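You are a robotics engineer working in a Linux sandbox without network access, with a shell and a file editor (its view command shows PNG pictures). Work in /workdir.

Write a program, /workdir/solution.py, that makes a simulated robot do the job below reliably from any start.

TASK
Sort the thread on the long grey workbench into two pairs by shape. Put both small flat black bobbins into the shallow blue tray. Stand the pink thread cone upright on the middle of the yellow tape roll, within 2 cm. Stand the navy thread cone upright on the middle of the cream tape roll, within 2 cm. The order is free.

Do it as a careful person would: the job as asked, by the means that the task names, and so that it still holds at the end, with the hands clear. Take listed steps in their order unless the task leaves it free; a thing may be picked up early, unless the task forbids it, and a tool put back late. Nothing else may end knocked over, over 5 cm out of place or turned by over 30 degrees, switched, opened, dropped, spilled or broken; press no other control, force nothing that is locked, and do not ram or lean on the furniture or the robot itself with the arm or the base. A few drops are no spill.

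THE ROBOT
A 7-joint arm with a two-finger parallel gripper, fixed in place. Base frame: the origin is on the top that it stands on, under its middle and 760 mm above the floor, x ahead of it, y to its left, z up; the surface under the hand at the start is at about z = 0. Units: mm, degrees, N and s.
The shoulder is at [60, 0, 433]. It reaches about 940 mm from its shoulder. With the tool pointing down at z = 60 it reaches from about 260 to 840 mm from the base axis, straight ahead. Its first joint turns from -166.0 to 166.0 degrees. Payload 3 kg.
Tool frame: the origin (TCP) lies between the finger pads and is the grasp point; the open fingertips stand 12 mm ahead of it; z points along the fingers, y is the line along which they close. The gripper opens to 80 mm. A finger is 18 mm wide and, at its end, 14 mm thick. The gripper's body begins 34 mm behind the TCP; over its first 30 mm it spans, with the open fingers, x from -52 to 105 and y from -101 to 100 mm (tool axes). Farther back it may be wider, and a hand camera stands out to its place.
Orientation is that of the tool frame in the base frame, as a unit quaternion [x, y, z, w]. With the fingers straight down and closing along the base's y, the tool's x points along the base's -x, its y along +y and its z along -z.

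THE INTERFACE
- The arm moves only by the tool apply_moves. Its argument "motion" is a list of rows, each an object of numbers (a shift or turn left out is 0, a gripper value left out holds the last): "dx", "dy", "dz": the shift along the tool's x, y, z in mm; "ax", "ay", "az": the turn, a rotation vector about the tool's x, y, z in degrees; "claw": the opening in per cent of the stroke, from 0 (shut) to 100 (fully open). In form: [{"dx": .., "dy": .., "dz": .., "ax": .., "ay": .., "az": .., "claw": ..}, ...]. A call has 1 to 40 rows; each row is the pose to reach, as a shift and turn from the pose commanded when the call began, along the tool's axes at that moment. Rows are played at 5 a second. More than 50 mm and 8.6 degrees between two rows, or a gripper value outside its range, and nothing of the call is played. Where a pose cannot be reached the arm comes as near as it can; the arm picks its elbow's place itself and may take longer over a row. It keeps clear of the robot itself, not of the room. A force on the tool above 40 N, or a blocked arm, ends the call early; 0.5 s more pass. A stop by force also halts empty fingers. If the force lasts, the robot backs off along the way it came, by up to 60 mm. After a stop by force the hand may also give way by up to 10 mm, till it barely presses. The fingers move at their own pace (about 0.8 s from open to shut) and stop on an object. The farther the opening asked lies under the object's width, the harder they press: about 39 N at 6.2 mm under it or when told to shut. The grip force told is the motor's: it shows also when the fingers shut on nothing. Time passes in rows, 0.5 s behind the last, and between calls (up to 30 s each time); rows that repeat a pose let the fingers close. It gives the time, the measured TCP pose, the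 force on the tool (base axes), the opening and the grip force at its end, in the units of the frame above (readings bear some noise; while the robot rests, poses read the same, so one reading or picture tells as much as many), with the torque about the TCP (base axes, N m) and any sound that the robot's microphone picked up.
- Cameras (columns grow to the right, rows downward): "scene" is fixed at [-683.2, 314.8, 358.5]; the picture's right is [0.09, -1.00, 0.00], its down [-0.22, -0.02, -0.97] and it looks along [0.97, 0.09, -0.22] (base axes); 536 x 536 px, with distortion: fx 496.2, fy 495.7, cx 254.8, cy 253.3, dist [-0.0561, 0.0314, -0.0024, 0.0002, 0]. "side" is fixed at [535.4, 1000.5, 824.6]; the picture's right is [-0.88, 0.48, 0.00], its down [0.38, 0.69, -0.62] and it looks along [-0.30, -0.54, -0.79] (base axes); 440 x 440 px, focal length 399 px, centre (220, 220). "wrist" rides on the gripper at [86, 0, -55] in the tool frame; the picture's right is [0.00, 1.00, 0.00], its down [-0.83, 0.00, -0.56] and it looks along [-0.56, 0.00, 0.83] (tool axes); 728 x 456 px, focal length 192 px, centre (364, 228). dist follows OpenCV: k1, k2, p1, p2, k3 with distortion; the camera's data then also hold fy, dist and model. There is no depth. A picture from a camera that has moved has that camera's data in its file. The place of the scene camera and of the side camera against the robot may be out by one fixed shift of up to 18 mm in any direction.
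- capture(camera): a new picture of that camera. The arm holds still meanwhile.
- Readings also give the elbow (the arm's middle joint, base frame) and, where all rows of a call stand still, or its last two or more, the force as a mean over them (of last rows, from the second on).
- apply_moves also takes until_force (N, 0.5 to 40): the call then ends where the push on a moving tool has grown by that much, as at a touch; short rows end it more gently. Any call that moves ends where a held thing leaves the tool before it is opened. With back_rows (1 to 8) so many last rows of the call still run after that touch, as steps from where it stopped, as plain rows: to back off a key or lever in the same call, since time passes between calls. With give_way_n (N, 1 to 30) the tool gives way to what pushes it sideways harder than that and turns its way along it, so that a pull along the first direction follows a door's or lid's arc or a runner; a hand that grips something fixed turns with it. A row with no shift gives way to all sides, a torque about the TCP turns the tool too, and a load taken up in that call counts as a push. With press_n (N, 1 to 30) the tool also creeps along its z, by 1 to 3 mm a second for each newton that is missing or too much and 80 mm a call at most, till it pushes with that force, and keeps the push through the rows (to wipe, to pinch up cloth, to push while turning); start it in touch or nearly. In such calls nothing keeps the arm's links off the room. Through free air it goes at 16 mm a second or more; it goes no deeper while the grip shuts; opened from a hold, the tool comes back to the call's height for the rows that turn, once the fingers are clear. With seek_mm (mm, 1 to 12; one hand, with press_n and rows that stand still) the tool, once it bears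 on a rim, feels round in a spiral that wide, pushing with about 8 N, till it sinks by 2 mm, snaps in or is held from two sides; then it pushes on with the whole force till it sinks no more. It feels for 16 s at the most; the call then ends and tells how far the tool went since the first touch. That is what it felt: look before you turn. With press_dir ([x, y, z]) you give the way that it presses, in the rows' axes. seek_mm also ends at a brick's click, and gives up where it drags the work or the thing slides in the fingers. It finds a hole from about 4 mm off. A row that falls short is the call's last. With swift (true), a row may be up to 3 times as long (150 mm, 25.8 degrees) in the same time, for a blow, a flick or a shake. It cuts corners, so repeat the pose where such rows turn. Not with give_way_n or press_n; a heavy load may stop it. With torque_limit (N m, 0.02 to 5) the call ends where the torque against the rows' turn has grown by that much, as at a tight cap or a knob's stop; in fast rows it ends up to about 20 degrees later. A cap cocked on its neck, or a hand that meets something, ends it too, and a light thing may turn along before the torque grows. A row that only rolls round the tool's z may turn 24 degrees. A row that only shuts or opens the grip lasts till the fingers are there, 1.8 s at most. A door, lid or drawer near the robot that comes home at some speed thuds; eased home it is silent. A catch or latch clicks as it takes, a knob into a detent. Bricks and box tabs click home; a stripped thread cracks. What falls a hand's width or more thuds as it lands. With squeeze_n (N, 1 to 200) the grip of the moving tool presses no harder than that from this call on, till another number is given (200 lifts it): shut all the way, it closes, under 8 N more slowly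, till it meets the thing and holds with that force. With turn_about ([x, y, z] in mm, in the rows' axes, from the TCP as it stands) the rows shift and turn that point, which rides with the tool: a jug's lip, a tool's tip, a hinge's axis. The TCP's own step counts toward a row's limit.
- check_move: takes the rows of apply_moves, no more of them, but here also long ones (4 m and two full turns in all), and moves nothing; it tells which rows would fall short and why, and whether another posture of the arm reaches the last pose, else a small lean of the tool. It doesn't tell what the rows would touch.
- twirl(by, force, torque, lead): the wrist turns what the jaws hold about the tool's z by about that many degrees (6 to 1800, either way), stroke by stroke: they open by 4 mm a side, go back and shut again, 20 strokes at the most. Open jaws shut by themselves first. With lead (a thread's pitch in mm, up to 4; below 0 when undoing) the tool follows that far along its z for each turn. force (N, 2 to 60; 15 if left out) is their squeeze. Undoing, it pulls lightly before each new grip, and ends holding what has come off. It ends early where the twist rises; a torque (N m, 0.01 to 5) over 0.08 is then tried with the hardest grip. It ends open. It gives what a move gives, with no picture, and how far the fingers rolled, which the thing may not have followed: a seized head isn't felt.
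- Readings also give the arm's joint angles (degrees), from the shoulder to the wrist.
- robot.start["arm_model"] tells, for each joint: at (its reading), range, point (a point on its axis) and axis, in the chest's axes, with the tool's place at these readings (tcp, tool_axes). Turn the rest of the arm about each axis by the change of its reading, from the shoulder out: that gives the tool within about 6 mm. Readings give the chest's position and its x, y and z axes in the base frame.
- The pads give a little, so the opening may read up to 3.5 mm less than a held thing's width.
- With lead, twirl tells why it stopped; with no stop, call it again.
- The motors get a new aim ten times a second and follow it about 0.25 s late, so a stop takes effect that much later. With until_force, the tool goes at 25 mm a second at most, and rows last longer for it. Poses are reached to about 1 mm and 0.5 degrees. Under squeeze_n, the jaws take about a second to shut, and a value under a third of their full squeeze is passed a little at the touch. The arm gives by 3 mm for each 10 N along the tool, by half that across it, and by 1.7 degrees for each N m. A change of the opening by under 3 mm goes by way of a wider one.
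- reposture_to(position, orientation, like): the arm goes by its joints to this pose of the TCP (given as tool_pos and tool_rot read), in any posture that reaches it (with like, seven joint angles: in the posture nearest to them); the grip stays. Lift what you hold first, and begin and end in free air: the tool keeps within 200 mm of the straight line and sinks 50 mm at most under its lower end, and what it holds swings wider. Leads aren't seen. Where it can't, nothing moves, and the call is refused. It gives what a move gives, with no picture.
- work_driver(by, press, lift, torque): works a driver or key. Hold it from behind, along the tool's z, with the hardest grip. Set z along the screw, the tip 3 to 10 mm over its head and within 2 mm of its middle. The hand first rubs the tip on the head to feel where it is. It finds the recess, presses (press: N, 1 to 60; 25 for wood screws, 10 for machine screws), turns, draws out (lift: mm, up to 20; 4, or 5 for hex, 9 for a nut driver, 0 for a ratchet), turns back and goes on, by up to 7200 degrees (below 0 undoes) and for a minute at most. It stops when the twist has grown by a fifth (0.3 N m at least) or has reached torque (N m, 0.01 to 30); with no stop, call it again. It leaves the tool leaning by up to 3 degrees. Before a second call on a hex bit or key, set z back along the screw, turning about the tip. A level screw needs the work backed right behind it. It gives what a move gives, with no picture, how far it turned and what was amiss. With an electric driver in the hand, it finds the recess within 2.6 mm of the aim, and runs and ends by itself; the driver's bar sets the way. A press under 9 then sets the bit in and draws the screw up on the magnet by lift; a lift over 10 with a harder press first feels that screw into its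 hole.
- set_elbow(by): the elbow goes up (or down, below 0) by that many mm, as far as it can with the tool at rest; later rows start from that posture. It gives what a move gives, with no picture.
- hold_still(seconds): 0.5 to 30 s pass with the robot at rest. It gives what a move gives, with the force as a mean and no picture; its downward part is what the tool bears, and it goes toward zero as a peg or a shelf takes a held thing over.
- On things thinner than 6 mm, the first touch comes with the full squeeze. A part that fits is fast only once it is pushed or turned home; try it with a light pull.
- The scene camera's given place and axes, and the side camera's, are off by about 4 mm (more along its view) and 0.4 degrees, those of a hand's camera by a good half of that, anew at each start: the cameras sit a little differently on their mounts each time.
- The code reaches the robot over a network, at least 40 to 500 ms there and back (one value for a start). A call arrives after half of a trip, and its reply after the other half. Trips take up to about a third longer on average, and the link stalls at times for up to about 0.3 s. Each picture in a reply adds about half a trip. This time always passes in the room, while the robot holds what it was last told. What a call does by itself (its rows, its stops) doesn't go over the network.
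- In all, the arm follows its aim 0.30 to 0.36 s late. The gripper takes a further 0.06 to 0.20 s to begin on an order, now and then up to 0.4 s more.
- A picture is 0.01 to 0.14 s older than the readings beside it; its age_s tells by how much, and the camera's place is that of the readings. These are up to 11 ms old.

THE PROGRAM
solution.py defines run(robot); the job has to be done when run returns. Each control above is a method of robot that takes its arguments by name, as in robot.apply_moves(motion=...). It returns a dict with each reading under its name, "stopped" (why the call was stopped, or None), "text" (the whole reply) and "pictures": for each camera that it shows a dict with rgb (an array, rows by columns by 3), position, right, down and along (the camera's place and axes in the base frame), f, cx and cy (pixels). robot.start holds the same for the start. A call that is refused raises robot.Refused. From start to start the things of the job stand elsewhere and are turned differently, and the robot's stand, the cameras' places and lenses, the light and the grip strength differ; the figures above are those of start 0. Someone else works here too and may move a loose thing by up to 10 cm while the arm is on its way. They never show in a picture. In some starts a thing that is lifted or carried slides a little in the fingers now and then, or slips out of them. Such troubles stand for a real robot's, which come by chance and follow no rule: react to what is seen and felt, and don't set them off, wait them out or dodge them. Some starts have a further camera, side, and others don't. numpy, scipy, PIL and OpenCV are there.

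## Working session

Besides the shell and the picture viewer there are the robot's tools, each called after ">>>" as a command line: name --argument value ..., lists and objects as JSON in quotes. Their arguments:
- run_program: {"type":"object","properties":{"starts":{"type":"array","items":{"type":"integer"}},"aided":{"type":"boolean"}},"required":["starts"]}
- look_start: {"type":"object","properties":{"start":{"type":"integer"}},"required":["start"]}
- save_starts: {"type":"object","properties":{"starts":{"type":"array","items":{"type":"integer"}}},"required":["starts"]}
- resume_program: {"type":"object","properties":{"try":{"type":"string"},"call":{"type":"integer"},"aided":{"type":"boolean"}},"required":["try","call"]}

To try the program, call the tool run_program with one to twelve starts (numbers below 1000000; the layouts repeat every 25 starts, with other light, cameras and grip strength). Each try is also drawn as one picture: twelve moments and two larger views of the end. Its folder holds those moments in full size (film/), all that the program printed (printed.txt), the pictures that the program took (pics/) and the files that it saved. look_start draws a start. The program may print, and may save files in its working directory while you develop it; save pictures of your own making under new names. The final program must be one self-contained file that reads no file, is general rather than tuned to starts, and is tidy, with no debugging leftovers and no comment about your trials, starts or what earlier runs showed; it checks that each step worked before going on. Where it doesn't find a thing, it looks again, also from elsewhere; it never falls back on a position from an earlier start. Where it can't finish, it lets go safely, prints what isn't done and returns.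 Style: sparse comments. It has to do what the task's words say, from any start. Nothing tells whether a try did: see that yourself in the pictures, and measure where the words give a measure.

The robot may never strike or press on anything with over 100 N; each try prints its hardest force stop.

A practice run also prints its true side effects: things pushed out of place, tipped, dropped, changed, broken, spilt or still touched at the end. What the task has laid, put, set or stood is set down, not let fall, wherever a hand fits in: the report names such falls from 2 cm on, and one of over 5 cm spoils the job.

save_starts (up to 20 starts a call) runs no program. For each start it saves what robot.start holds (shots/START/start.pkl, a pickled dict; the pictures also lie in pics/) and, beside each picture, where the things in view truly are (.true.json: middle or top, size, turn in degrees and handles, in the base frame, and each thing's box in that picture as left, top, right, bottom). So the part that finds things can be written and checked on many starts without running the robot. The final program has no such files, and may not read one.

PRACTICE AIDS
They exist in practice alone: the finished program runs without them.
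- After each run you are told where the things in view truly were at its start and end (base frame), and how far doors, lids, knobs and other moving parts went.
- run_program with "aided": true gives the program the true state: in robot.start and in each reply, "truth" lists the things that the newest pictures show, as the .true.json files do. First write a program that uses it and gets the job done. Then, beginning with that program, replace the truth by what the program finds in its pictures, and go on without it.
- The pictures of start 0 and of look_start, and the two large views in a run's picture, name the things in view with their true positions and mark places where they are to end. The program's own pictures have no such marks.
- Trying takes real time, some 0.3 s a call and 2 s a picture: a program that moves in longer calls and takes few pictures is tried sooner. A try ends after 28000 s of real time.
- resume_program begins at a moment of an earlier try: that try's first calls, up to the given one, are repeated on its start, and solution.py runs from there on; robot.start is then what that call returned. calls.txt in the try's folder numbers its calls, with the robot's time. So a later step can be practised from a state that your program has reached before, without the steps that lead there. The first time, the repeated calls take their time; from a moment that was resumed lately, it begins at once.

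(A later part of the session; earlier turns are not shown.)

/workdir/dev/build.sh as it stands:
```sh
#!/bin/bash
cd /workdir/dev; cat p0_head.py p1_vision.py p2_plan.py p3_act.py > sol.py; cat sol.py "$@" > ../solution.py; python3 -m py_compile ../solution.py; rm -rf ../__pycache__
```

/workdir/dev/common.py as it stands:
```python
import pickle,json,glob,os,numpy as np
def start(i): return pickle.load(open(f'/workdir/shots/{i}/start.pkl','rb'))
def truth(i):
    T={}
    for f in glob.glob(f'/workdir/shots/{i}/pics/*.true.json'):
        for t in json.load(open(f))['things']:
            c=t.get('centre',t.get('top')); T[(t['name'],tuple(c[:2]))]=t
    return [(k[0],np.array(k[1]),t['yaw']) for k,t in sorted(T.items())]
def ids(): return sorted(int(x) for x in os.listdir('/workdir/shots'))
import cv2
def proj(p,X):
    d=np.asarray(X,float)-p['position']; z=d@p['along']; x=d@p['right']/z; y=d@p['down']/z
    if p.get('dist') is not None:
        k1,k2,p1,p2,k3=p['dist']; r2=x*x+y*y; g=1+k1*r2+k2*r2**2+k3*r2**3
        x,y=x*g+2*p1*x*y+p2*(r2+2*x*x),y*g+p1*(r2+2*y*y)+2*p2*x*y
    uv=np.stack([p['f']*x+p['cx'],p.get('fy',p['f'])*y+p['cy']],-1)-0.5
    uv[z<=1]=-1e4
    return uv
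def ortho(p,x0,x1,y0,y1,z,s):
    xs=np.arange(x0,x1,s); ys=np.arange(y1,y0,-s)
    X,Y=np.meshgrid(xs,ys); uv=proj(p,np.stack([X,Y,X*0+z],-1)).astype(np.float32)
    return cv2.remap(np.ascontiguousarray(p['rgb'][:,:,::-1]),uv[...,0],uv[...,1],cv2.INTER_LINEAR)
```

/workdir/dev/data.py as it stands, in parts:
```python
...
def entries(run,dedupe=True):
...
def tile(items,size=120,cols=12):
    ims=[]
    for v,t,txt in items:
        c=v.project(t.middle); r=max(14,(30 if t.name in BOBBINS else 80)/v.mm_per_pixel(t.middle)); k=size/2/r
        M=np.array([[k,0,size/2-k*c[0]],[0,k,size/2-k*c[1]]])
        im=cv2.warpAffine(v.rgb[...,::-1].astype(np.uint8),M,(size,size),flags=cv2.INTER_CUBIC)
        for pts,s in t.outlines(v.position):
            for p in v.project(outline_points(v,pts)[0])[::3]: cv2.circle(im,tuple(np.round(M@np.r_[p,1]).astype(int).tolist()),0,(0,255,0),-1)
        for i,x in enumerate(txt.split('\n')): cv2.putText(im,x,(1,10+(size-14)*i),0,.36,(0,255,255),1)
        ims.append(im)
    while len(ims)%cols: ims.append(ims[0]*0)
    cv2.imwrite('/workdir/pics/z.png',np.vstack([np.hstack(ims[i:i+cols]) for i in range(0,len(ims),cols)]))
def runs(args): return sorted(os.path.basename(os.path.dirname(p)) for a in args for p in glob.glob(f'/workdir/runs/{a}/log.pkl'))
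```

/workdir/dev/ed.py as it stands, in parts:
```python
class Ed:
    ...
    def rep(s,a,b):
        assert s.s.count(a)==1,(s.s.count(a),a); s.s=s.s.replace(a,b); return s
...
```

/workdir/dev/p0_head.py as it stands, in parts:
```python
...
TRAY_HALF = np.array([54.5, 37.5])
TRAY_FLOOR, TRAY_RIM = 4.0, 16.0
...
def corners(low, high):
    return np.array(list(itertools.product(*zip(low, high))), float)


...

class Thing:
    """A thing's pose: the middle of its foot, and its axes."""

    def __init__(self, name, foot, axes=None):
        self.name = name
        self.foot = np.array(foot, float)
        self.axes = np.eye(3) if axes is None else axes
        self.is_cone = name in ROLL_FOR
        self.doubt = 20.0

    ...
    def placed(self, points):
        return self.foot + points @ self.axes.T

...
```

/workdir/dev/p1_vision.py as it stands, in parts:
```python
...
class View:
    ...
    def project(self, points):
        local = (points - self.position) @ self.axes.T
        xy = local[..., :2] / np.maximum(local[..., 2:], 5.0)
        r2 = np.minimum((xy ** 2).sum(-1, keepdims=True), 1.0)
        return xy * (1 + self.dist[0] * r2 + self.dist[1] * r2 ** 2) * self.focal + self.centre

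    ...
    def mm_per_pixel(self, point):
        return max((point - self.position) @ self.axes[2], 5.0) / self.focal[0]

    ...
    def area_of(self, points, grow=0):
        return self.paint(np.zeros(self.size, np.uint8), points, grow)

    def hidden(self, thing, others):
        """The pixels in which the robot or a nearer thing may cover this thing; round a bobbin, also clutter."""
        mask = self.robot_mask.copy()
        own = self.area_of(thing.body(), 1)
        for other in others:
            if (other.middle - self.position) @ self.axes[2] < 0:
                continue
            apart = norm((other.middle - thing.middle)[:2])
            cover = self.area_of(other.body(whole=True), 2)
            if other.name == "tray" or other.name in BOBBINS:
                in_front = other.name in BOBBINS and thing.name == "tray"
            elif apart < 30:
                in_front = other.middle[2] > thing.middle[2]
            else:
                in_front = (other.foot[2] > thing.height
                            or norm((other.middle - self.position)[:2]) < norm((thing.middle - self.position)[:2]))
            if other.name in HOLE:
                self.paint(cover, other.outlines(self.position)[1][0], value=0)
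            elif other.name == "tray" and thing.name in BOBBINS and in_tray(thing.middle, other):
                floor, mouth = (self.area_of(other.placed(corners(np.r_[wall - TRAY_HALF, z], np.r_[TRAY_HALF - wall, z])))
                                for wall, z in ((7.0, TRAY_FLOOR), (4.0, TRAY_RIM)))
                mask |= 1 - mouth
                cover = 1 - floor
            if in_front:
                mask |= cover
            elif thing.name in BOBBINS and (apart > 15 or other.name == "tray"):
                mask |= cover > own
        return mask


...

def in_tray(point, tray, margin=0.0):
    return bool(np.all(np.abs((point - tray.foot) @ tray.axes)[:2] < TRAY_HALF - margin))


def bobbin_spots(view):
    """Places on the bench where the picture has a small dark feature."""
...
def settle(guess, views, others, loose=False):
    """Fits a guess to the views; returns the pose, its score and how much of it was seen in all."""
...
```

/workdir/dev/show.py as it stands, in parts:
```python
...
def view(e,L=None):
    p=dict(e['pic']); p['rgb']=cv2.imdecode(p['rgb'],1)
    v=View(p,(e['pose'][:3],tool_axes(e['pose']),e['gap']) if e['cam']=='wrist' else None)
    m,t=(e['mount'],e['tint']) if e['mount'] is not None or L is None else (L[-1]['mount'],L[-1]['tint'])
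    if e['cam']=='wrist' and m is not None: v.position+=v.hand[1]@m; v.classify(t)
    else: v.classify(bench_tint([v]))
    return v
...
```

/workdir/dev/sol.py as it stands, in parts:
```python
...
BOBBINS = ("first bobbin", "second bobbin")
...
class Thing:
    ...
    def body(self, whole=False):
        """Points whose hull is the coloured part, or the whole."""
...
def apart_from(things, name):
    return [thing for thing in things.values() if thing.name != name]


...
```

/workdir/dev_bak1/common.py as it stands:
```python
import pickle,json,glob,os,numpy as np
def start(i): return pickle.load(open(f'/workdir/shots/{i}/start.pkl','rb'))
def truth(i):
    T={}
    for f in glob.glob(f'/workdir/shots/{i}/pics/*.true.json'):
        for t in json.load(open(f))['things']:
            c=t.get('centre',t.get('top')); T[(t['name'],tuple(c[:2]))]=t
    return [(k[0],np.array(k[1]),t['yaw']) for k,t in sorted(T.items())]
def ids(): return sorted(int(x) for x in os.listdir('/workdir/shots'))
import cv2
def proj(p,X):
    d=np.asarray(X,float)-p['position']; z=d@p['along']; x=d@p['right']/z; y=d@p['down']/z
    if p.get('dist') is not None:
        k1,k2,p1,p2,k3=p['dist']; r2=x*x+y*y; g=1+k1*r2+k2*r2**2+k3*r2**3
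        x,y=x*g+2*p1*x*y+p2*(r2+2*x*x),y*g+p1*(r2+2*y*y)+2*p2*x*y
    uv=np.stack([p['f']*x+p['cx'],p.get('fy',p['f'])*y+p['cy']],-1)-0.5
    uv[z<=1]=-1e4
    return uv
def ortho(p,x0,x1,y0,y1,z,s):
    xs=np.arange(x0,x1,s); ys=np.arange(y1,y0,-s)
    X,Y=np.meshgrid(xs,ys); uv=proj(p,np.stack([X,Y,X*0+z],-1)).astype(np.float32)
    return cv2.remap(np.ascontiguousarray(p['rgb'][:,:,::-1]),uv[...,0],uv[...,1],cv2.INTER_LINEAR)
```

```bash
cd /workdir/dev && cat p3_act.py
```

```text
# Acting

class Trouble(Exception):
    """A step did not work."""


class Arm:
    def __init__(self, robot):
        self.robot = robot
        self.read(robot.start)

    def read(self, reply):
        self.pose = pose_of(np.array(reply["tool_pos"], float), Rotation.from_quat(reply["tool_rot"]).as_matrix())
        self.gap = reply["finger_gap"]
        self.joints = reply["joint angles"]
        return reply["stopped"]

    @staticmethod
    def rows(origin, poses):
        axes = tool_axes(origin)
        turns = Rotation.from_matrix(axes.T @ tool_axes(poses)).as_rotvec(degrees=True)
        for k in range(1, len(turns)):
            if norm(turns[k] - turns[k - 1]) > 180:
                turns[k] *= 1 - 360.0 / norm(turns[k])
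        values = np.c_[(poses[:, :3] - origin[:3]) @ axes, turns]
        return [dict(zip(("dx", "dy", "dz", "ax", "ay", "az"), row)) for row in values.tolist()]

    def can_follow(self, path):
        for coarse in itertools.count(1):
            poses = between([self.pose] + path, 40.0 * coarse, 12.0 * coarse)
            if len(poses) <= 40:
                return "would fall short" not in self.robot.check_move(motion=self.rows(self.pose, poses))["text"]

    def play(self, path, step, **options):
        """Moves along a path; returns why it stopped early, or None."""
        origin, poses = self.pose, between([self.pose] + path, step, 7.0)
        while len(poses):
            turned = np.cumsum(norm(np.diff(np.vstack([origin, poses])[:, 3:], axis=0)))
            count = min(40, int(np.searchsorted(turned, 120.0)))
            stopped = self.read(self.robot.apply_moves(motion=self.rows(origin, poses[:count]), **options))
            if stopped:
                return stopped
            origin, poses = poses[count - 1], poses[count:]
        return None

    def follow(self, path, step=36.0, **options):
        stopped = self.play(path, step, **options)
        if stopped or norm(self.pose[:3] - path[-1][:3]) > 8:
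            raise Trouble(stopped or "the hand fell short of its aim")

    def touch_down(self, lowest):
        """Sinks gently till something takes the push; tells whether that happened."""
        return self.play([at_height(self.pose, lowest)], 1.6, until_force=3.0) is not None

    def set_gap(self, gap):
        if gap == 0 or abs(gap - self.gap) > 3:
            self.read(self.robot.apply_moves(motion=[{"claw": float(np.clip(gap / 0.8, 0, 100))}] * 2))

    def wait(self, seconds):
        self.read(self.robot.hold_still(seconds=seconds))

    @property
    def twisted(self):
        return abs(self.joints[2]) > 40 or abs(self.joints[4]) > 60

    def by_joints(self, position, axes, joints):
        """Goes to a pose in about the given posture; False if the robot finds no way there."""
        try:
            reply = self.robot.reposture_to(position=position.tolist(), like=[float(angle) for angle in joints],
                                            orientation=Rotation.from_matrix(axes).as_quat().tolist())
        except self.robot.Refused:
            return False
        if self.read(reply):
            raise Trouble(reply["stopped"])
        return True

    def swing_to(self, pose):
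        """High in free air, goes to a pose by the joints and takes the plain elbow-up posture there."""
        return self.by_joints(pose[:3], tool_axes(pose), [bearing(pose), 0, 0, 130, 0, 60, bearing(pose) - pose[3]])

    def tool_at(self, joints):
        model = self.robot.start["arm_model"]
        origin, axes = np.array(self.robot.start["chest position"], float), np.eye(3)
        for angle, zero, point, axis in zip(joints, model["at"], model["point"], model["axis"]):
            spin = Rotation.from_rotvec(np.multiply(axis, angle - zero), degrees=True).as_matrix()
            origin, axes = origin + axes @ (point - spin @ point), axes @ spin
        return origin + axes @ model["tcp"], axes @ np.transpose(model["tool_axes"])

    def unhook(self):
        """Frees a forearm that lies behind the stand's post."""
        for x, y, heading in ROUND_THE_POST:
            pose = np.array([x, y, 340.0, heading, 0.0, 0.0])
            for _ in range(3):
                if norm(self.pose[:3] - pose[:3]) > 15 and self.play([pose], 15.0):
                    raise Trouble("the arm met something beside the post")
        for joints in OVER_THE_BASE:
            self.by_joints(*self.tool_at(joints), joints)


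class Job:
    def __init__(self, robot):
        self.robot = robot
        self.arm = Arm(robot)
        self.things = {}
        self.pick_places = []
        self.tries = collections.Counter()
        self.load = None
        self.tint = None
        self.mount = None

    @property
    def area(self):
        """The part of the bench that is certain: between the stand and the places of the things."""
        places = [np.zeros(3)] + self.pick_places + [thing.middle for thing in self.things.values()]
        return cv2.convexHull(np.array(places, np.float32)[:, :2].copy())

    @property
    def carried(self):
        return in_room(self.load, self.arm.pose)

    def path_to(self, pose):
        return route(self.arm.pose, pose, round(self.arm.gap), list(self.things.values()), self.area, self.load)

    def travel(self, path):
        self.arm.follow(path, 36.0 if self.load is None else 20.0)
        self.check_load()

    def try_to_reach(self, pose):
        path = self.path_to(pose)
        if path is None or not self.arm.can_follow(path):
            return False
        self.travel(path)
        return True

    def check_load(self):
        if self.load is not None and self.arm.gap < (36.0 if self.load.is_cone else 5.0):
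            raise Trouble(f"the {self.load.name} slipped out of the fingers")

    def snap(self):
        picture = self.robot.capture(camera="wrist")["pictures"]["wrist"]
        view = View(picture, (self.arm.pose[:3], tool_axes(self.arm.pose), self.arm.gap))
        if self.mount is not None:
            view.position += view.hand[1] @ self.mount
            view.classify(self.tint)
        return view

    def calibrate(self, views):
        self.tint = bench_tint(views)
        for view in views:
            view.classify(self.tint)
        self.mount = mount_error(views)
        for view in views:
            view.position += view.hand[1] @ self.mount
            view.mask_robot()

    def sightings(self, names):
        """Rough places of things, going by the fixed cameras."""
        places = []
        for camera in self.robot.start["pictures"]:
            if camera != "wrist":
                view = View(self.robot.capture(camera=camera)["pictures"][camera])
                view.classify(bench_tint([view]))
                found = [locate(name, [view], apart_from(self.things, name)) for name in names]
                places += [thing.middle for thing in found if thing is not None]
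        return places

    def views_from(self, stations):
        """Wrist pictures from high poses, each given as (bearing, radius, height, turn of the hand)."""
        views = []
        for swing, radius, height, roll in stations:
            position = at_height(SHOULDER + radius * direction(swing), height)
            pose = np.r_[position, swing + roll, 0.0, -20.0 if radius < 600 else -10.0]
            reached = self.try_to_reach(pose)
            if not views and min(height, self.arm.pose[2]) > 250 and (self.arm.twisted or not reached):
                reached |= self.arm.swing_to(pose)
                if not reached and self.arm.twisted and bearing(self.arm.pose) > 100:
                    self.arm.unhook()
                    reached = self.try_to_reach(pose)
            if reached:
                views.append(self.snap())
        return views

    def find(self, names, views):
        if not views:
            raise Trouble("no place to look from can be reached")
        if self.mount is None:
            self.calibrate(views)
        # New things are fitted twice, the second time knowing what covers them.
        for name in [name for name in names if name in COLOURED and name not in self.things] + list(names):
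            if any(roll == name and self.is_done(cone) for cone, roll in ROLL_FOR.items()):
                continue
            old = self.things.pop(name, None)
            thing = locate(name, views, list(self.things.values()), old)
            if thing is not None:
                self.things[name] = thing

    def missing(self):
        return [name for name in COLOURED[:-1] + BOBBINS if name not in self.things]

    def survey(self):
        """Finds everything from above, and looks from more places for what is missing."""
        self.rise()
        self.arm.set_gap(80.0)
        places = [thing.middle for thing in self.things.values()] or self.sightings(COLOURED) or [self.arm.pose[:3]]
        swing = np.clip(np.median(bearing(np.array(places))), -90, 90)
        views = self.views_from([(swing - 15, 400, 360, -10), (swing + 15, 400, 360, 10)])
        self.find(COLOURED + BOBBINS, views)
        if len(self.things) < 3:
            views += self.views_from([(swing, 320, 400, 0) for swing in (80, 40, 0, -40, -80)])
            self.find(COLOURED + BOBBINS, views)
        if self.things:
            far = np.mean(sorted((thing.middle for thing in self.things.values()), key=radius_of)[-3:], 0)
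            radius = np.clip(radius_of(far), 480, 690)
            views += self.views_from([(bearing(far) + 8, radius, 320, 15), (bearing(far) - 8, radius, 320, -15)])
            self.find(COLOURED + BOBBINS, views)
        if self.missing():
            tall = [thing.middle for thing in self.things.values() if thing.height > 40]
            for place in self.sightings(self.missing()) + tall:
                radius = np.clip(radius_of(place), 340, 700)
                closer = self.views_from([(bearing(place), radius, 270, roll) for roll in (60, 170)])
                if closer:
                    self.find(self.missing(), closer)
                if not self.missing():
                    break

    def see_load(self, view):
        cone = fit_in_hand(self.carried, view)
        if colour_match(cone, view, view.robot_mask)[0] < 0.5:
            raise Trouble(f"the {cone.name} is not seen in the hand")
        self.load = in_hand(cone, self.arm.pose)

    def look(self, target):
        """Updates the things from one wrist picture; tells whether the target is seen, hidden or gone."""
        view, state = self.snap(), GONE
        if self.load is not None and self.load.is_cone:
            self.see_load(view)
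        held = [] if self.load is None else [self.carried]
        for name in sorted(self.things, key=lambda name: (name not in ROLL_FOR, name != target)):
            old, others = self.things[name], apart_from(self.things, name) + held
            if name != target and (norm(old.middle - view.position) > 420
                                   or match(old, view, view.hidden(old, others))[1] < 0.7):
                continue
            new = locate(name, [view], others, old)
            if new is None:
                continue
            if name == target:
                state = HIDDEN if new is old else SEEN
            if name == target or new.doubt < old.doubt or norm(new.middle - old.middle) > 4 + 2 * new.doubt:
                self.things[name] = new
        return state

    def look_around_for(self, target):
        here = self.arm.pose
        for side in (180, 90, -90, 0):
            pose = shifted(here, 75 * direction(here[3] + side) + 15 * UP)
            if self.try_to_reach(pose) and self.look(target) == SEEN:
                return
        raise Trouble(f"the {target} is no longer where it was")

    def rise(self):
        """Draws the empty hand straight up from between the things."""
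        for height in (100.0, 150.0, 200.0):
            pose = at_height(self.arm.pose, height)
            if self.arm.pose[2] < height - 5 and arm_shape(pose[None])[0][0] > -4:
                self.arm.play([pose], 20.0)

    def approach(self, goal):
        """Brings the open hand above the best grasp that the arm can take, and returns that grasp."""
        thing = self.things[goal.name]
        refused = []
        for _, grasp, end in plans(goal, self.things):
            if len(refused) == 12:
                break
            if any(norm(grasp[3:] - other[3:]) < 6 + len(refused) for other in refused):
                continue
            above = at_height(grasp, max(thing.top + 32.0, 100.0))
            path = self.path_to(above)
            onward = [grasp, above, at_height(end, end[2] + 25.0), end]
            if path is not None and self.arm.can_follow(path + onward[:2 if radius_of(end) < 330 else 4]):
                self.travel(path[:-1])
                self.arm.set_gap(opening_for(thing))
                return grasp
            refused.append(grasp)
        return None

    def close_in(self, name, grasp):
        """Lowers the fingers round a thing, looking at each stage; False if things have moved meanwhile."""
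        planned = self.things[name]
        stages = [planned.top + 22.0, grasp[2]] if planned.is_cone else [95.0, grasp[2] + 30.0]
        for height in [h for h in stages if h < self.arm.pose[2] - 12] + [grasp[2]]:
            if self.look(name) == GONE:
                self.rise()
                if self.look(name) != SEEN:
                    del self.things[name]
                    raise Trouble(f"the {name} is no longer where it was")
                return False
            thing = self.things[name]
            aim = shifted(grasp, (thing.middle - planned.middle) * [1, 1, 0])
            tight = clearances(aim[None], opening_for(thing), apart_from(self.things, name)).min() < 0.5
            if norm(aim - grasp) > 8 or norm(thing.axis - planned.axis) > 0.15 or tight:
                self.rise()
                return False
            if norm(at_height(aim, height) - self.arm.pose) > 1.5:
                path = [at_height(aim, self.arm.pose[2]), at_height(aim, height)]
                if self.arm.play(path, 5.0, until_force=4.0) and self.arm.pose[2] > grasp[2] + 3.0:
                    raise Trouble(f"the hand met something on its way down to the {name}")
        return True

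    def pick(self, make_goal):
        """Grips the goal's thing; returns False if there is no way to bring it there."""
        for _ in range(5):
            goal = make_goal()
            grasp = self.approach(goal)
            if grasp is None:
                return False
            if self.close_in(goal.name, grasp):
                break
        else:
            raise Trouble(f"the {goal.name} did not stay in its place")
        thing = self.things[goal.name]
        if not thing.is_cone and self.arm.pose[2] > grasp[2] + 0.7:
            self.arm.touch_down(grasp[2])
        self.arm.set_gap(0.0)
        low, high = (40.0, 54.0) if thing.is_cone else (6.0, 24.0)
        if not low < self.arm.gap < high:
            self.arm.set_gap(opening_for(thing))
            raise Trouble(f"the fingers missed the {goal.name}")
        self.load = in_hand(self.things.pop(goal.name), self.arm.pose)
        self.load.foot[1] -= self.load.middle[1]
        self.pick_places.append(thing.middle)
        return True

    def carry(self, goal):
        """Brings the load to just above its goal; returns the pose at which to set it down."""
        ends, costs = goal.options(self.carried, self.arm.pose, list(self.things.values()))
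        for end in ends[np.argsort(costs + np.abs(ends[:, 3] - self.arm.pose[3]) / 400)][:10]:
            path = self.path_to(at_height(end, end[2] + (20.0 if self.load.is_cone else 28.0)))
            if path is not None and self.arm.can_follow(path + [end]):
                self.travel(path)
                return end
        raise Trouble(f"there is no way to set the {goal.name} down")

    def sink_to(self, end):
        """Lowers the load onto a spot till it touches; tells whether it did so at about the expected height."""
        height = max(self.arm.pose[2], end[2] + 7.0)
        self.arm.play([at_height(self.arm.pose, height), at_height(end, height), at_height(end, end[2] + 7.0)],
                      4.0, until_force=5.0)
        self.check_load()
        touched = self.arm.touch_down(end[2] - 6.0)
        self.check_load()
        return touched and abs(self.arm.pose[2] - end[2]) < 4.5

    def has_moved(self, planned, limit):
        return self.look(planned.name) == GONE or norm(self.things[planned.name].body() - planned.body()).max() > limit

    def stands_alone(self):
        """Loosens the grip on a cone, and takes hold of it again if it leans."""
        self.arm.set_gap(self.arm.gap + 10.0)
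        self.arm.wait(1.0)
        self.see_load(self.snap())
        cone, tcp = self.carried, self.arm.pose[:3]
        if cone.tilt < 4.5:
            return True
        off_axis = cone.foot + cone.axis * (tcp[2] - cone.foot[2]) / cone.axis[2] - tcp
        sideways = tool_axes(self.arm.pose)[:, 1]
        self.arm.follow([shifted(self.arm.pose, off_axis - sideways * (off_axis @ sideways))], 4.0)
        self.arm.set_gap(0.0)
        self.load = in_hand(cone, self.arm.pose)
        self.check_load()
        return False

    def seat(self, roll):
        """Stands the held cone level on the roll's middle; False if the roll has moved."""
        # The foot spans the hole only just, so it tips in unless it is well centred.
        slack = max(0.5, CONE_CORE[0][0] - HOLE[roll.name])
        trim, rest = np.zeros(3), None
        for attempt in range(20):
            spot = top_of(self.things[roll.name]) + trim
            miss, askew = self.carried.foot - spot, self.carried.tilt > 3.0
            if rest is None or askew or norm(miss) > 6:
                level = set_downs(self.load.foot, self.load.axis, [spot], [self.arm.pose[3]])[0]
                touched = self.sink_to(level if askew else shifted(self.arm.pose, -miss))
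                rest = self.arm.pose[2] if touched else None
            elif norm(miss[:2]) > slack + 0.04 * attempt:
                self.travel([at_height(shifted(self.arm.pose, -miss), rest + 1.3)])
            elif self.stands_alone():
                return True
            else:
                trim, rest = trim + 1.5 * direction(angle_of(self.carried.axis)), None
                self.travel([shifted(self.arm.pose, 18.0 * UP)])
            if self.has_moved(roll, 12.0):
                return False
        raise Trouble(f"the {self.load.name} could not be centred on the {roll.name}")

    def lower(self, end, support):
        """Lowers the load onto its support, or onto the bench; False if the support has moved."""
        if support is not None and support.name in HOLE:
            return self.seat(support)
        self.sink_to(end)
        return support is None or (not self.has_moved(support, 8.0)
                                   and in_tray(self.carried.middle, self.things["tray"], 12.0))

    def release(self, gap):
        thing, self.load = self.carried, None
        self.arm.set_gap(gap)
        self.things[thing.name] = thing
        self.rise()

    def place(self, make_goal):
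        seen_from_aside = False
        for _ in range(6):
            goal = make_goal()
            end = self.carry(goal)
            support = self.things.get(goal.support)
            if support is not None:
                state = self.look(support.name)
                if state == GONE or (state == HIDDEN and not seen_from_aside):
                    self.look_around_for(support.name)
                    seen_from_aside = True
                    continue
                planned, support = support, self.things[support.name]
                if norm(support.body() - planned.body()).max() > 8:
                    continue
                end = shifted(end, support.foot - planned.foot)
            if self.lower(end, support):
                self.release(goal.gap)
                return
            self.travel([shifted(self.arm.pose, 28.0 * UP)])
        raise Trouble(f"the {goal.name} could not be set down")

    def aside(self, name, upright, keep_off=None):
        """A goal on free bench within easy reach."""
        grid = np.mgrid[-210:900:30, -900:900:30, 0:1].reshape(3, -1).T.astype(float)
        grid = grid[depth_in(self.area, grid) >= 0]
        room = np.min([thing.distance(grid + 8 * UP) for thing in apart_from(self.things, name)], 0)
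        merit = (np.minimum(room, 150) + 2 * np.minimum(depth_in(self.area, grid), 30)
                 - 0.4 * np.abs(radius_of(grid) - 560))
        if keep_off is not None:
            merit += np.minimum(norm(grid - keep_off), 260)
        return Goal(name, None, grid[np.argsort(-merit)[:6]], upright, 80.0 if name in ROLL_FOR else 36.0)

    def transfer(self, make_goal):
        if not self.pick(make_goal):
            return False
        self.place(make_goal)
        return True

    def move_aside(self, thing, keep_off=None):
        return self.transfer(lambda: self.aside(thing.name, thing.is_cone and thing.tilt < 20, keep_off))

    def make_room_for(self, name):
        """Where a thing can't go straight to its goal, moves it, or a cone in the way, to a handier place."""
        places = [self.things[name].middle, self.things[ROLL_FOR.get(name, "tray")].middle]
        if self.move_aside(self.things[name]):
            return True
        pairs = [(norm(cone.middle - place), cone, place)
                 for cone in apart_from(self.things, name) if cone.is_cone for place in places]
        return any(self.move_aside(cone, place)
                   for distance, cone, place in sorted(pairs, key=lambda pair: pair[0]) if distance < 260)

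    def let_go(self):
        """Ends with empty fingers, setting down what they still hold."""
        if self.load is None:
            return
        try:
            self.arm.wait(1.0)
            self.check_load()
            self.place(lambda: self.aside(self.load.name, self.load.is_cone and self.carried.tilt < 45))
        except (Trouble, self.robot.Refused):
            if self.load is not None and self.arm.gap > 5.0:
                self.arm.touch_down(13.0)
                self.release(opening_for(self.carried))
        self.load = None

    def is_done(self, name):
        thing, support = self.things.get(name), self.things.get(ROLL_FOR.get(name, "tray"))
        if thing is None or support is None:
            return False
        if not thing.is_cone:
            return in_tray(thing.middle, support, 9.0)
        miss = thing.foot - top_of(support)
        return thing.tilt < 6.0 and norm(miss[:2]) < 10.0 and abs(miss[2]) < 8.0

    def open_jobs(self):
        return [name for name in BOBBINS + tuple(ROLL_FOR) if not self.is_done(name)]

    def ready_jobs(self):
        return [name for name in self.open_jobs()
                if name in self.things and ROLL_FOR.get(name, "tray") in self.things and self.tries[name] < 8]

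    def try_job(self, name):
        self.tries[name] += 1
        if not self.transfer(lambda: Goal.final(name, self.things)):
            return False
        if self.look(name) == GONE or not self.is_done(name):
            raise Trouble(f"the {name} is not seen in its place")
        return True

    def work(self):
        """Does the open jobs, as far as that goes without a new survey; False if nothing can be moved."""
        while self.ready_jobs():
            order = sorted(best_order(self.ready_jobs(), self.things), key=lambda name: self.tries[name] // 3)
            if not any(self.try_job(name) for name in order):
                return any(self.make_room_for(name) for name in order)
        return True

    def run(self):
        idle = 0
        for _ in range(20):
            try:
                self.survey()
                if not self.open_jobs():
                    return
                if not self.ready_jobs() or not self.work():
                    idle += 1
                if idle == 2:
                    return
            except (Trouble, self.robot.Refused) as trouble:
                print(f"Looking again: {trouble}")
                self.let_go()


def run(robot):
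    job = Job(robot)
    job.run()
    job.rise()
    for name in job.open_jobs():
        place = f"upright on the {ROLL_FOR[name]}" if name in ROLL_FOR else "in the tray"
        print(f"Not done: the {name} is not seen {place}.")
    if not job.open_jobs():
        print("Done: both bobbins lie in the tray and both cones stand on their rolls.")
```

```bash
cd /workdir/dev && cp -r /workdir/dev /workdir/dev_bak2 && cat harness.py && cat t_empty.py && cat ed.py && cat sm.py && sed -n 170,190p p1_vision.py && ls /workdir /workdir/runs 2>/dev/null | head -80
```

```text
# ---- development harness
import time as _time, pickle as _pickle, traceback as _tb
_NM={'pink thread cone':'pink cone','navy thread cone':'navy cone','yellow tape roll':'yellow roll','masking tape roll':'cream roll','bobbin tray':'tray','thread spool':'spool','full bobbin':'bobbin'}
_S={'truth':[],'t':0,'n':0,'log':[],'job':None}
np.set_printoptions(precision=1,suppress=True,linewidth=200)
def _P(*a): open('out.txt','a').write('[%d %.0fs] '%(_S['n'],_S['t'])+' '.join(map(str,a))+'\n')
def _true(name,near=None):
    c=[(np.array(t.get('centre',t.get('top'))),t.get('tilt',0)) for t in _S['truth'] if _NM.get(t['name'],'?') in name]
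    return min(c,key=lambda x:0 if near is None else norm(x[0][:2]-near[:2])) if c else None
def _err(t):
    m=t.foot+t.axis*54.6 if t.is_cone else t.middle; x=_true(t.name,m)
    return '%s%s%s%s'%(t.name[:4],np.round(m).astype(int),'' if t.tilt<.05 else ' tilt%.1f'%t.tilt,'' if x is None else ' e%s'%((m-x[0])[:2])+(' T%d'%x[1] if x[1] else ''))
def _short(t):
    m=t.foot+t.axis*54.6 if t.is_cone else t.middle; x=_true(t.name,m)
    return '%s %.1f'%(t.name[:2],norm((m-x[0])[:2])) if x is not None and norm((m-x[0])[:2])<5 and t.tilt<3 else _err(t)
class _Out(BaseException): pass
class _R:
    def __init__(s,r): s._r=r; s.start=r.start; s.Refused=r.Refused
    def __getattr__(s,k):
        f=getattr(s._r,k)
        def g(**kw):
            _S['n']+=1
            if _S['n']>_S.get('max',420): raise _Out()
            try: r=f(**kw)
            except s.Refused as e: _P('REFUSED',k,e); raise
            _S['truth']=r.get('truth',_S['truth']); _S['t']=r.get('t',_S['t'])
            if k=='check_move' and 'would fall' in r['text']: _P('check',r['text'][:200])
            if k=='reposture_to': _P('reposture',r['joint angles'])
            if r.get('stopped') and 'as was asked' not in r['stopped']: _P('STOP',r['stopped'][:90],r.get('tool_pos'),r.get('wrist_force'),r.get('finger_gap'))
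            if k=='capture':
                j=_S['job']; p=dict(r['pictures'][kw['camera']]); p['rgb']=cv2.imencode('.png',p['rgb'])[1]
                _S['log'].append(dict(n=_S['n'],cam=kw['camera'],pic=p,pose=j.arm.pose,gap=j.arm.gap,truth=_S['truth'],mount=j.mount,tint=j.tint,
                    things={n:(t.foot,t.axes) for n,t in j.things.items()},load=None if j.load is None else (j.load.name,j.load.foot,j.load.axes),
                    stack=[x.name for x in _tb.extract_stack() if x.name not in('g','w')][-5:]))
            return r
        return g
def _wrap(c,n,after):
    f=getattr(c,n)
    def w(s,*a,**k):
        r=f(s,*a,**k); after(s,r,*a); return r
    setattr(c,n,w)
_wrap(Job,'__init__',lambda s,r,*a:_S.update(job=s))
_wrap(Job,'calibrate',lambda s,r,*a:_P('mount',s.mount,'tint',s.tint*100))
_wrap(Job,'survey',lambda s,r:_P('survey',' | '.join(_short(t) for t in s.things.values()),'missing',s.missing(),'open',len(s.open_jobs())))
def _look(s,r,t):
    x=''
    if s.load is not None and s.load.is_cone:
        c=s.carried; x='held '+_err(c)+' gap %.1f'%s.arm.gap
        if t in HOLE:
            x+=' miss %s'%(c.foot-top_of(s.things[t]))
            if _true(c.name) and _true(t): x+=' true %s'%(_true(c.name)[0]-_true(t)[0])[:2]
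    _P('  look z%.0f'%s.arm.pose[2],'' if r==SEEN else r.upper(),_err(s.things[t]),x)
_wrap(Job,'look',_look)
_wrap(Job,'approach',lambda s,r,g:_P('approach',g.name,g.support,r,'' if r is None else 'roll %.0f clear %s'%(r[3]-bearing(r),clearances(r[None],opening_for(s.things[g.name]),apart_from(s.things,g.name)).min().round(1)),np.round(s.arm.joints).astype(int)))
_wrap(Job,'pick',lambda s,r,g:_P('pick',r,s.arm.pose,s.arm.gap))
_wrap(Job,'carry',lambda s,r,g:_P('carry',r,'roll %.0f'%(r[3]-bearing(r)),s.arm.gap,np.round(s.arm.joints).astype(int)))
_wrap(Job,'stands_alone',lambda s,r:_P('  alone',r,_err(s.carried)))
_wrap(Job,'sink_to',lambda s,r,e:_P('  sink',r,'dz %.1f'%(s.arm.pose[2]-e[2])))
_wrap(Job,'let_go',lambda s,r:_P('let_go'))
_run=run
def print(*a): _P('SAY',*a)
def run(robot):
    t0=_time.time()
    try:
        r=_R(robot); _S['truth']=robot.start.get('truth',[])
        if 'prelude' in globals(): prelude(r)
        _run(r)
    except _Out: _P('SAY BUDGET')
    except Exception: _P(_tb.format_exc()); raise
    finally:
        _P('real %.0f cpu %.0f'%(_time.time()-t0,_time.process_time())); _pickle.dump(_S['log'],open('log.pkl','wb'))
from data import *
rng=np.random.default_rng(0); T=[];F=[]
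for run in runs(sys.argv[1:]):
    for e in entries(run):
        if e['cam']!='wrist' or e['load']: continue
        W=e['W']; tr=W['tray']
        if norm(tr.middle-e['pose'][:3])>420: continue
        v=view(e)
        for n in BOBBINS:
            if in_tray(W[n].middle,tr):
                t,sc,seen=settle(W[n],[v],apart_from(W,n))
                if seen>.5: T.append((sc,run[9:],e['n']))
        g=Thing(BOBBINS[0],tr.placed(np.r_[rng.uniform(-1,1,2)*[36,20],4]))
        if all(norm(W[n].middle-g.middle)>30 for n in BOBBINS):
            t,sc,seen=settle(g,[v],list(W.values()))
            if seen>.5: F.append((sc,run[9:],e['n']))
print(len(T),['%.2f %s %d'%x for x in sorted(T)[:8]]); print(len(F),['%.2f %s %d'%x for x in sorted(F)[::-1][:8]])
class Ed:
    def __init__(s,f): s.f=f; s.s=open(f).read()
    def rep(s,a,b):
        assert s.s.count(a)==1,(s.s.count(a),a); s.s=s.s.replace(a,b); return s
    def span(s,a,b,new):
        assert s.s.count(a)==1,(s.s.count(a),a); i=s.s.index(a); j=len(s.s) if b is None else s.s.index(b,i+1); s.s=s.s[:i]+new+s.s[j:]; return s
    def __enter__(s): return s
    def __exit__(s,t,*a):
        if t is None: open(s.f,'w').write(s.s)
import sys,glob,re
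for a in sys.argv[1:]:
  for f in sorted(glob.glob(f'/workdir/runs/{a}*/out.txt'),key=lambda f:int(re.search(r'start(\d+)',f)[1])):
    L=open(f).read().split('\n'); print('==',f.split('/')[-2],L[-2],'approaches',sum(' approach ' in l for l in L),'carries',sum('] carry' in l for l in L),'sinks',sum(' sink ' in l for l in L),'seatlooks',sum('crea' in l and 'held' in l for l in L))
    for i,l in enumerate(L):
        if 'SAY Done' in l: continue
        if any(k in l for k in ('SAY','STOP','GONE','REFUSED','False','Error','None')): print('  ',l[:170])
        elif 'survey' in l and ('[ ' in l[12:] or 'e[' in l or "missing []" not in l): print('  ',l[:260])
        elif 'alone' in l and 'navy' in l: print('     ',L[i-1][L[i-1].find('held')+22:],'|',l[l.find('navy')+17:])
        elif ' look ' in l:
            m=re.search(r' e\[ *([-\d.]+) +([-\d.]+) *\]',l)
            if m and max(abs(float(m[1])),abs(float(m[2])))>3: print('  ',l[:170])
    rgb = np.stack([view.sample(view.rgb[..., k], pixels) for k in range(3)], -1)
    shown = view.shows(pixels, hidden)
    fall = np.maximum(likely[:, :-8] - likely[:, 8:], 0) * shown[:, :-8] * shown[:, 8:]
    strength = fall * norm(rgb[:, 3:-5] - rgb[:, 5:-3])
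    offsets = offsets[4:-4]
    best = np.argmax(strength / (1 + (offsets / span) ** 2), 1)
    peak = strength ** 2 * (np.abs(offsets - offsets[best, None]) < 1.1) + 1e-12
    return spots, normals, (peak @ offsets) / peak.sum(1), fall[np.arange(len(best)), best]


def edge_match(thing, view, hidden, span=2):
    _, _, miss, clear = find_edges(view, thing, hidden, span)
    return np.mean(clear * np.exp(-2 * (miss / span) ** 2))


def fit(thing, views, masks, free, reaches=(14.0, 10.0, 7.0, 4.0, 2.5, 2.0, 2.0)):
    """Moves a thing till its outline lies on the edges; free lists which of x, y, z and the turns may change."""
    for reach in reaches:
        matrix, vector = 0.02 * np.eye(len(free)), np.zeros(len(free))
        for view, hidden in zip(views, masks):
            span = np.round(np.clip(reach / view.mm_per_pixel(thing.middle), 2, 24))
/workdir:
dev
dev_bak1
dev_bak2
pics
runs
shots
solution.py
start0

/workdir/runs:
003_start4
004_start29
004_start4
005_start54
006_start54
007_start20
007_start8
007_start9
008_start4
008_start9
009_start0
009_start13
009_start17
009_start4
009_start5
009_start9
010_start5
011_start0
011_start1
011_start10
011_start11
011_start12
011_start14
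011_start15
011_start2
011_start3
011_start6
011_start7
011_start8
012_start0
013_start0
015_start0
015_start13
015_start16
015_start5
016_start0
016_start117
016_start131
016_start142
016_start167
016_start200
016_start67
017_start0
017_start117
017_start131
018_start17
018_start18
018_start19
018_start2
018_start21
018_start22
018_start23
018_start24
018_start3
018_start30
019_start26
019_start31
019_start32
019_start33
019_start34
019_start35
019_start36
019_start37
019_start39
019_start40
019_start45
019_start79
```

```bash
cd /workdir/dev && export OMP_NUM_THREADS=1 && ./build.sh harness.py && time python3 t_empty.py '018*' '019*' && python3 - <<'E'
from ed import Ed
with Ed('p1_vision.py') as e:
    e.rep("""                floor, mouth = (self.area_of(other.placed(corners(np.r_[wall - TRAY_HALF, z], np.r_[TRAY_HALF - wall, z])))
                                for wall, z in ((7.0, TRAY_FLOOR), (4.0, TRAY_RIM)))
                mask |= 1 - mouth
                cover = 1 - floor
""","""                mask |= 1 - self.area_of(other.placed(tray_corners(4.0, TRAY_RIM)))
                cover = 1 - self.area_of(other.placed(tray_corners(10.0, TRAY_FLOOR)))
""")
    e.rep("""def in_tray(point, tray, margin=0.0):
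    return bool(np.all(np.abs((point - tray.foot) @ tray.axes)[:2] < TRAY_HALF - margin))


""","")
with Ed('p0_head.py') as e:
    e.rep("""class Thing:
""","""def tray_corners(inset, height):
    return corners(np.r_[inset - TRAY_HALF, height], np.r_[TRAY_HALF - inset, height])


def in_tray(point, tray, margin=0.0):
    return bool(np.all(np.abs((point - tray.foot) @ tray.axes)[:2] < TRAY_HALF - margin))


class Thing:
""")
E
./build.sh harness.py; python3 t_empty.py '018*' '019*'
```

```text
313 ['0.39 31 66', '0.39 23 156', '0.40 36 140', '0.40 36 193', '0.41 2 124', '0.43 17 173', '0.43 36 58', '0.43 3 115']
145 ['0.24 36 58', '0.14 17 14', '0.09 31 14', '0.08 18 35', '0.06 36 11', '0.00 79 58', '0.00 79 41', '0.00 79 36']
313 ['0.35 31 115', '0.40 23 156', '0.42 17 173', '0.43 36 193', '0.43 36 146', '0.44 79 112', '0.45 3 115', '0.46 18 131']
145 ['0.20 36 58', '0.13 17 14', '0.10 18 35', '0.07 31 14', '0.05 36 11', '0.00 79 58', '0.00 79 41', '0.00 79 36']
real	0m18.670s
user	0m17.940s
sys	0m0.579s
```

```bash
cd /workdir/dev && export OMP_NUM_THREADS=1 && cat data.py && cat > t_tile.py <<'E'
from data import *
tiles=[]
for spec in sys.argv[1:]:
    st,n=spec.split(',')
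    run=[r for r in runs(['018*','019*','02*']) if r.endswith('start'+st)][-1]
    e=[e for e in entries(run) if e['n']==int(n)][0]
    W=e['W']; v=view(e)
    for nme in BOBBINS:
        if in_tray(W[nme].middle,W['tray']):
            oth=apart_from(W,nme)
            t,sc,seen=settle(W[nme],[v],oth)
            m=v.hidden(t,oth)
            c=v.project(t.middle); R=max(14,int(30/v.mm_per_pixel(t.middle)))
            x0,y0=int(c[0])-R,int(c[1])-R; S=240/(2*R)
            M=np.array([[S,0,-x0*S+S/2],[0,S,-y0*S+S/2]])
            im=cv2.warpAffine(np.clip(v.rgb*1.5,0,255).astype(np.uint8),M,(240,240),flags=cv2.INTER_CUBIC); mm=cv2.warpAffine(m,M,(240,240),flags=cv2.INTER_NEAREST)
            im2=im.copy(); im2[mm>0]=im2[mm>0]*0.6+np.array([100,0,0])
            cv2.polylines(im2,[cv2.convexHull(((v.project(t.body())-[x0,y0]+.5)*S).astype(np.int32))],True,(0,255,0))
            cv2.putText(im2,'%s %.2f %.2f'%(spec,sc,seen),(3,14),0,.5,(255,255,0))
            tiles.append(np.vstack([im,im2]))
cv2.imwrite('/workdir/pics/z.png',np.hstack(tiles)[...,::-1])
E
python3 t_tile.py 31,115 23,156 17,173 36,193
```

```text
import glob,os
from show import *
from common import truth as truth0
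NM={'pink thread cone':'pink cone','navy thread cone':'navy cone','yellow tape roll':'yellow roll','masking tape roll':'cream roll','bobbin tray':'tray','thread spool':'spool','full bobbin':'bobbin'}
def entries(run,dedupe=True):
    L=load(run); k=int(run.split('start')[1])%25; W={}
    for n,c,y in truth0(k):
        n=NM[n]
        if n=='bobbin': n=BOBBINS[BOBBINS[0] in W]
        W[n]=Thing(n,np.r_[c,0],turn('z',y))
    seen=[]; out=[]
    for e in L:
        W=dict(W); tr=[t for t in e['truth'] if t['name'] in NM]
        bs=[t for t in tr if NM[t['name']]=='bobbin']
        perm=min(itertools.permutations(BOBBINS),key=lambda p:sum(norm(W[n].middle-t['centre'])**.5 for n,t in zip(p,bs)))
        for t in tr:
            n=NM[t['name']]
            if n=='bobbin': n=perm[[id(b) for b in bs].index(id(t))]
            c=np.array(t.get('centre',t.get('top')),float)
            z={'tray':c[2],'spool':c[2],'yellow roll':c[2],'cream roll':c[2]}.get(n,55 if n in ROLL_FOR else 5)
            W[n]=Thing(n,c-z*UP,turn('z',t['yaw'])); W[n].true_tilt=t.get('tilt',0)
        key=np.r_[e['pose'],e['gap']/3,e['cam']=='wrist',len(e['cam'])*30,np.concatenate([W[n].foot for n in sorted(W) if n!='spool'])]
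        if dedupe and any(np.abs(key-s).max()<12 for s in seen): continue
        seen.append(key); e['W']=W; e['run']=run
        if e['mount'] is None: e['mount'],e['tint']=L[-1]['mount'],L[-1]['tint']
        out.append(e)
    return out
def tile(items,size=120,cols=12):
    ims=[]
    for v,t,txt in items:
        c=v.project(t.middle); r=max(14,(30 if t.name in BOBBINS else 80)/v.mm_per_pixel(t.middle)); k=size/2/r
        M=np.array([[k,0,size/2-k*c[0]],[0,k,size/2-k*c[1]]])
        im=cv2.warpAffine(v.rgb[...,::-1].astype(np.uint8),M,(size,size),flags=cv2.INTER_CUBIC)
        for pts,s in t.outlines(v.position):
            for p in v.project(outline_points(v,pts)[0])[::3]: cv2.circle(im,tuple(np.round(M@np.r_[p,1]).astype(int).tolist()),0,(0,255,0),-1)
        for i,x in enumerate(txt.split('\n')): cv2.putText(im,x,(1,10+(size-14)*i),0,.36,(0,255,255),1)
        ims.append(im)
    while len(ims)%cols: ims.append(ims[0]*0)
    cv2.imwrite('/workdir/pics/z.png',np.vstack([np.hstack(ims[i:i+cols]) for i in range(0,len(ims),cols)]))
def runs(args): return sorted(os.path.basename(os.path.dirname(p)) for a in args for p in glob.glob(f'/workdir/runs/{a}/log.pkl'))
```

View /workdir/pics/z.png

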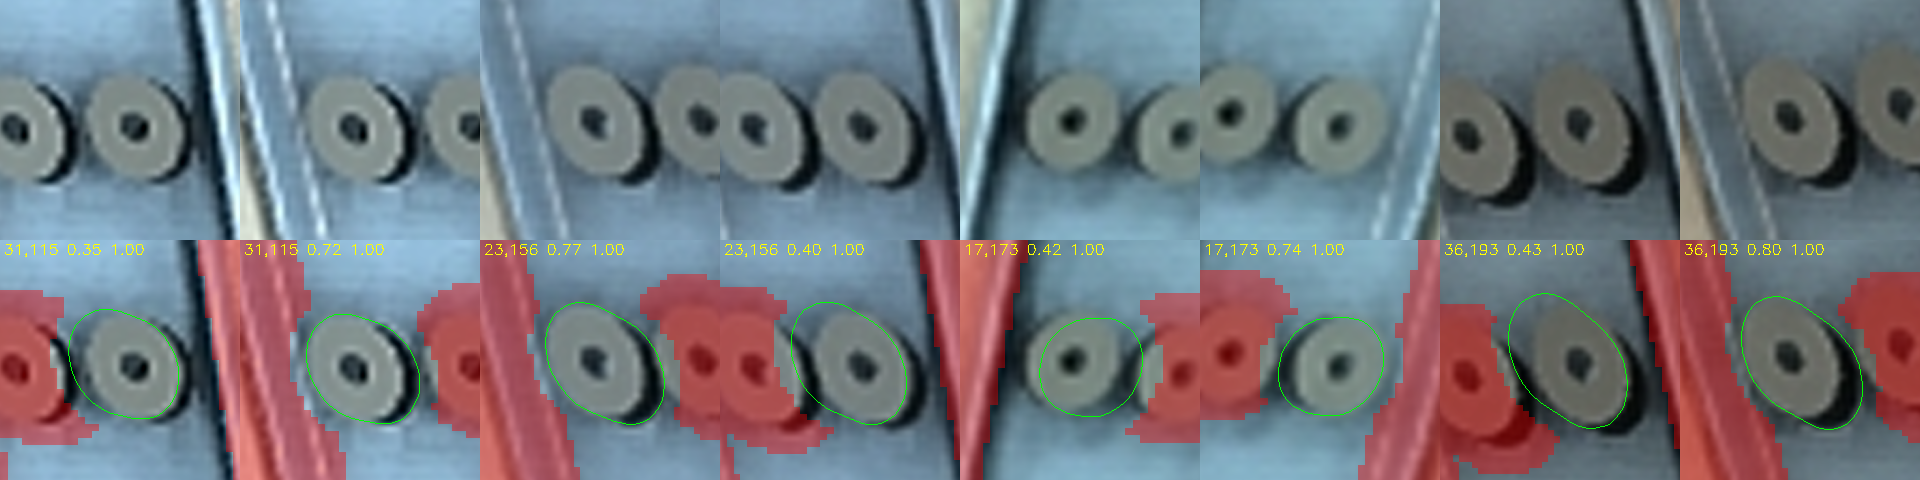

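```bash
cd /workdir/dev && export OMP_NUM_THREADS=1 && python3 - <<'E'
from ed import Ed
with Ed('p1_vision.py') as e:
    e.rep("""                mask |= 1 - self.area_of(other.placed(tray_corners(4.0, TRAY_RIM)))
                cover = 1 - self.area_of(other.placed(tray_corners(10.0, TRAY_FLOOR)))
""","""                mouth, inner, floor = (self.area_of(other.placed(tray_corners(*edge)))
                                       for edge in ((4.0, TRAY_RIM), (10.0, TRAY_RIM), (8.0, TRAY_FLOOR)))
                mask |= 1 - mouth
                cover = 1 - (inner & floor)
""")
E
./build.sh harness.py; python3 t_empty.py '018*' '019*';python3 t_tile.py 31,115 23,156 17,173 36,193
```

```text
313 ['0.43 36 146', '0.47 24 119', '0.49 17 173', '0.50 3 115', '0.51 24 125', '0.54 45 86', '0.55 79 112', '0.57 21 112']
145 ['0.18 36 58', '0.11 18 35', '0.10 17 14', '0.07 31 14', '0.05 23 125', '0.04 36 11', '0.00 79 58', '0.00 79 41']
```

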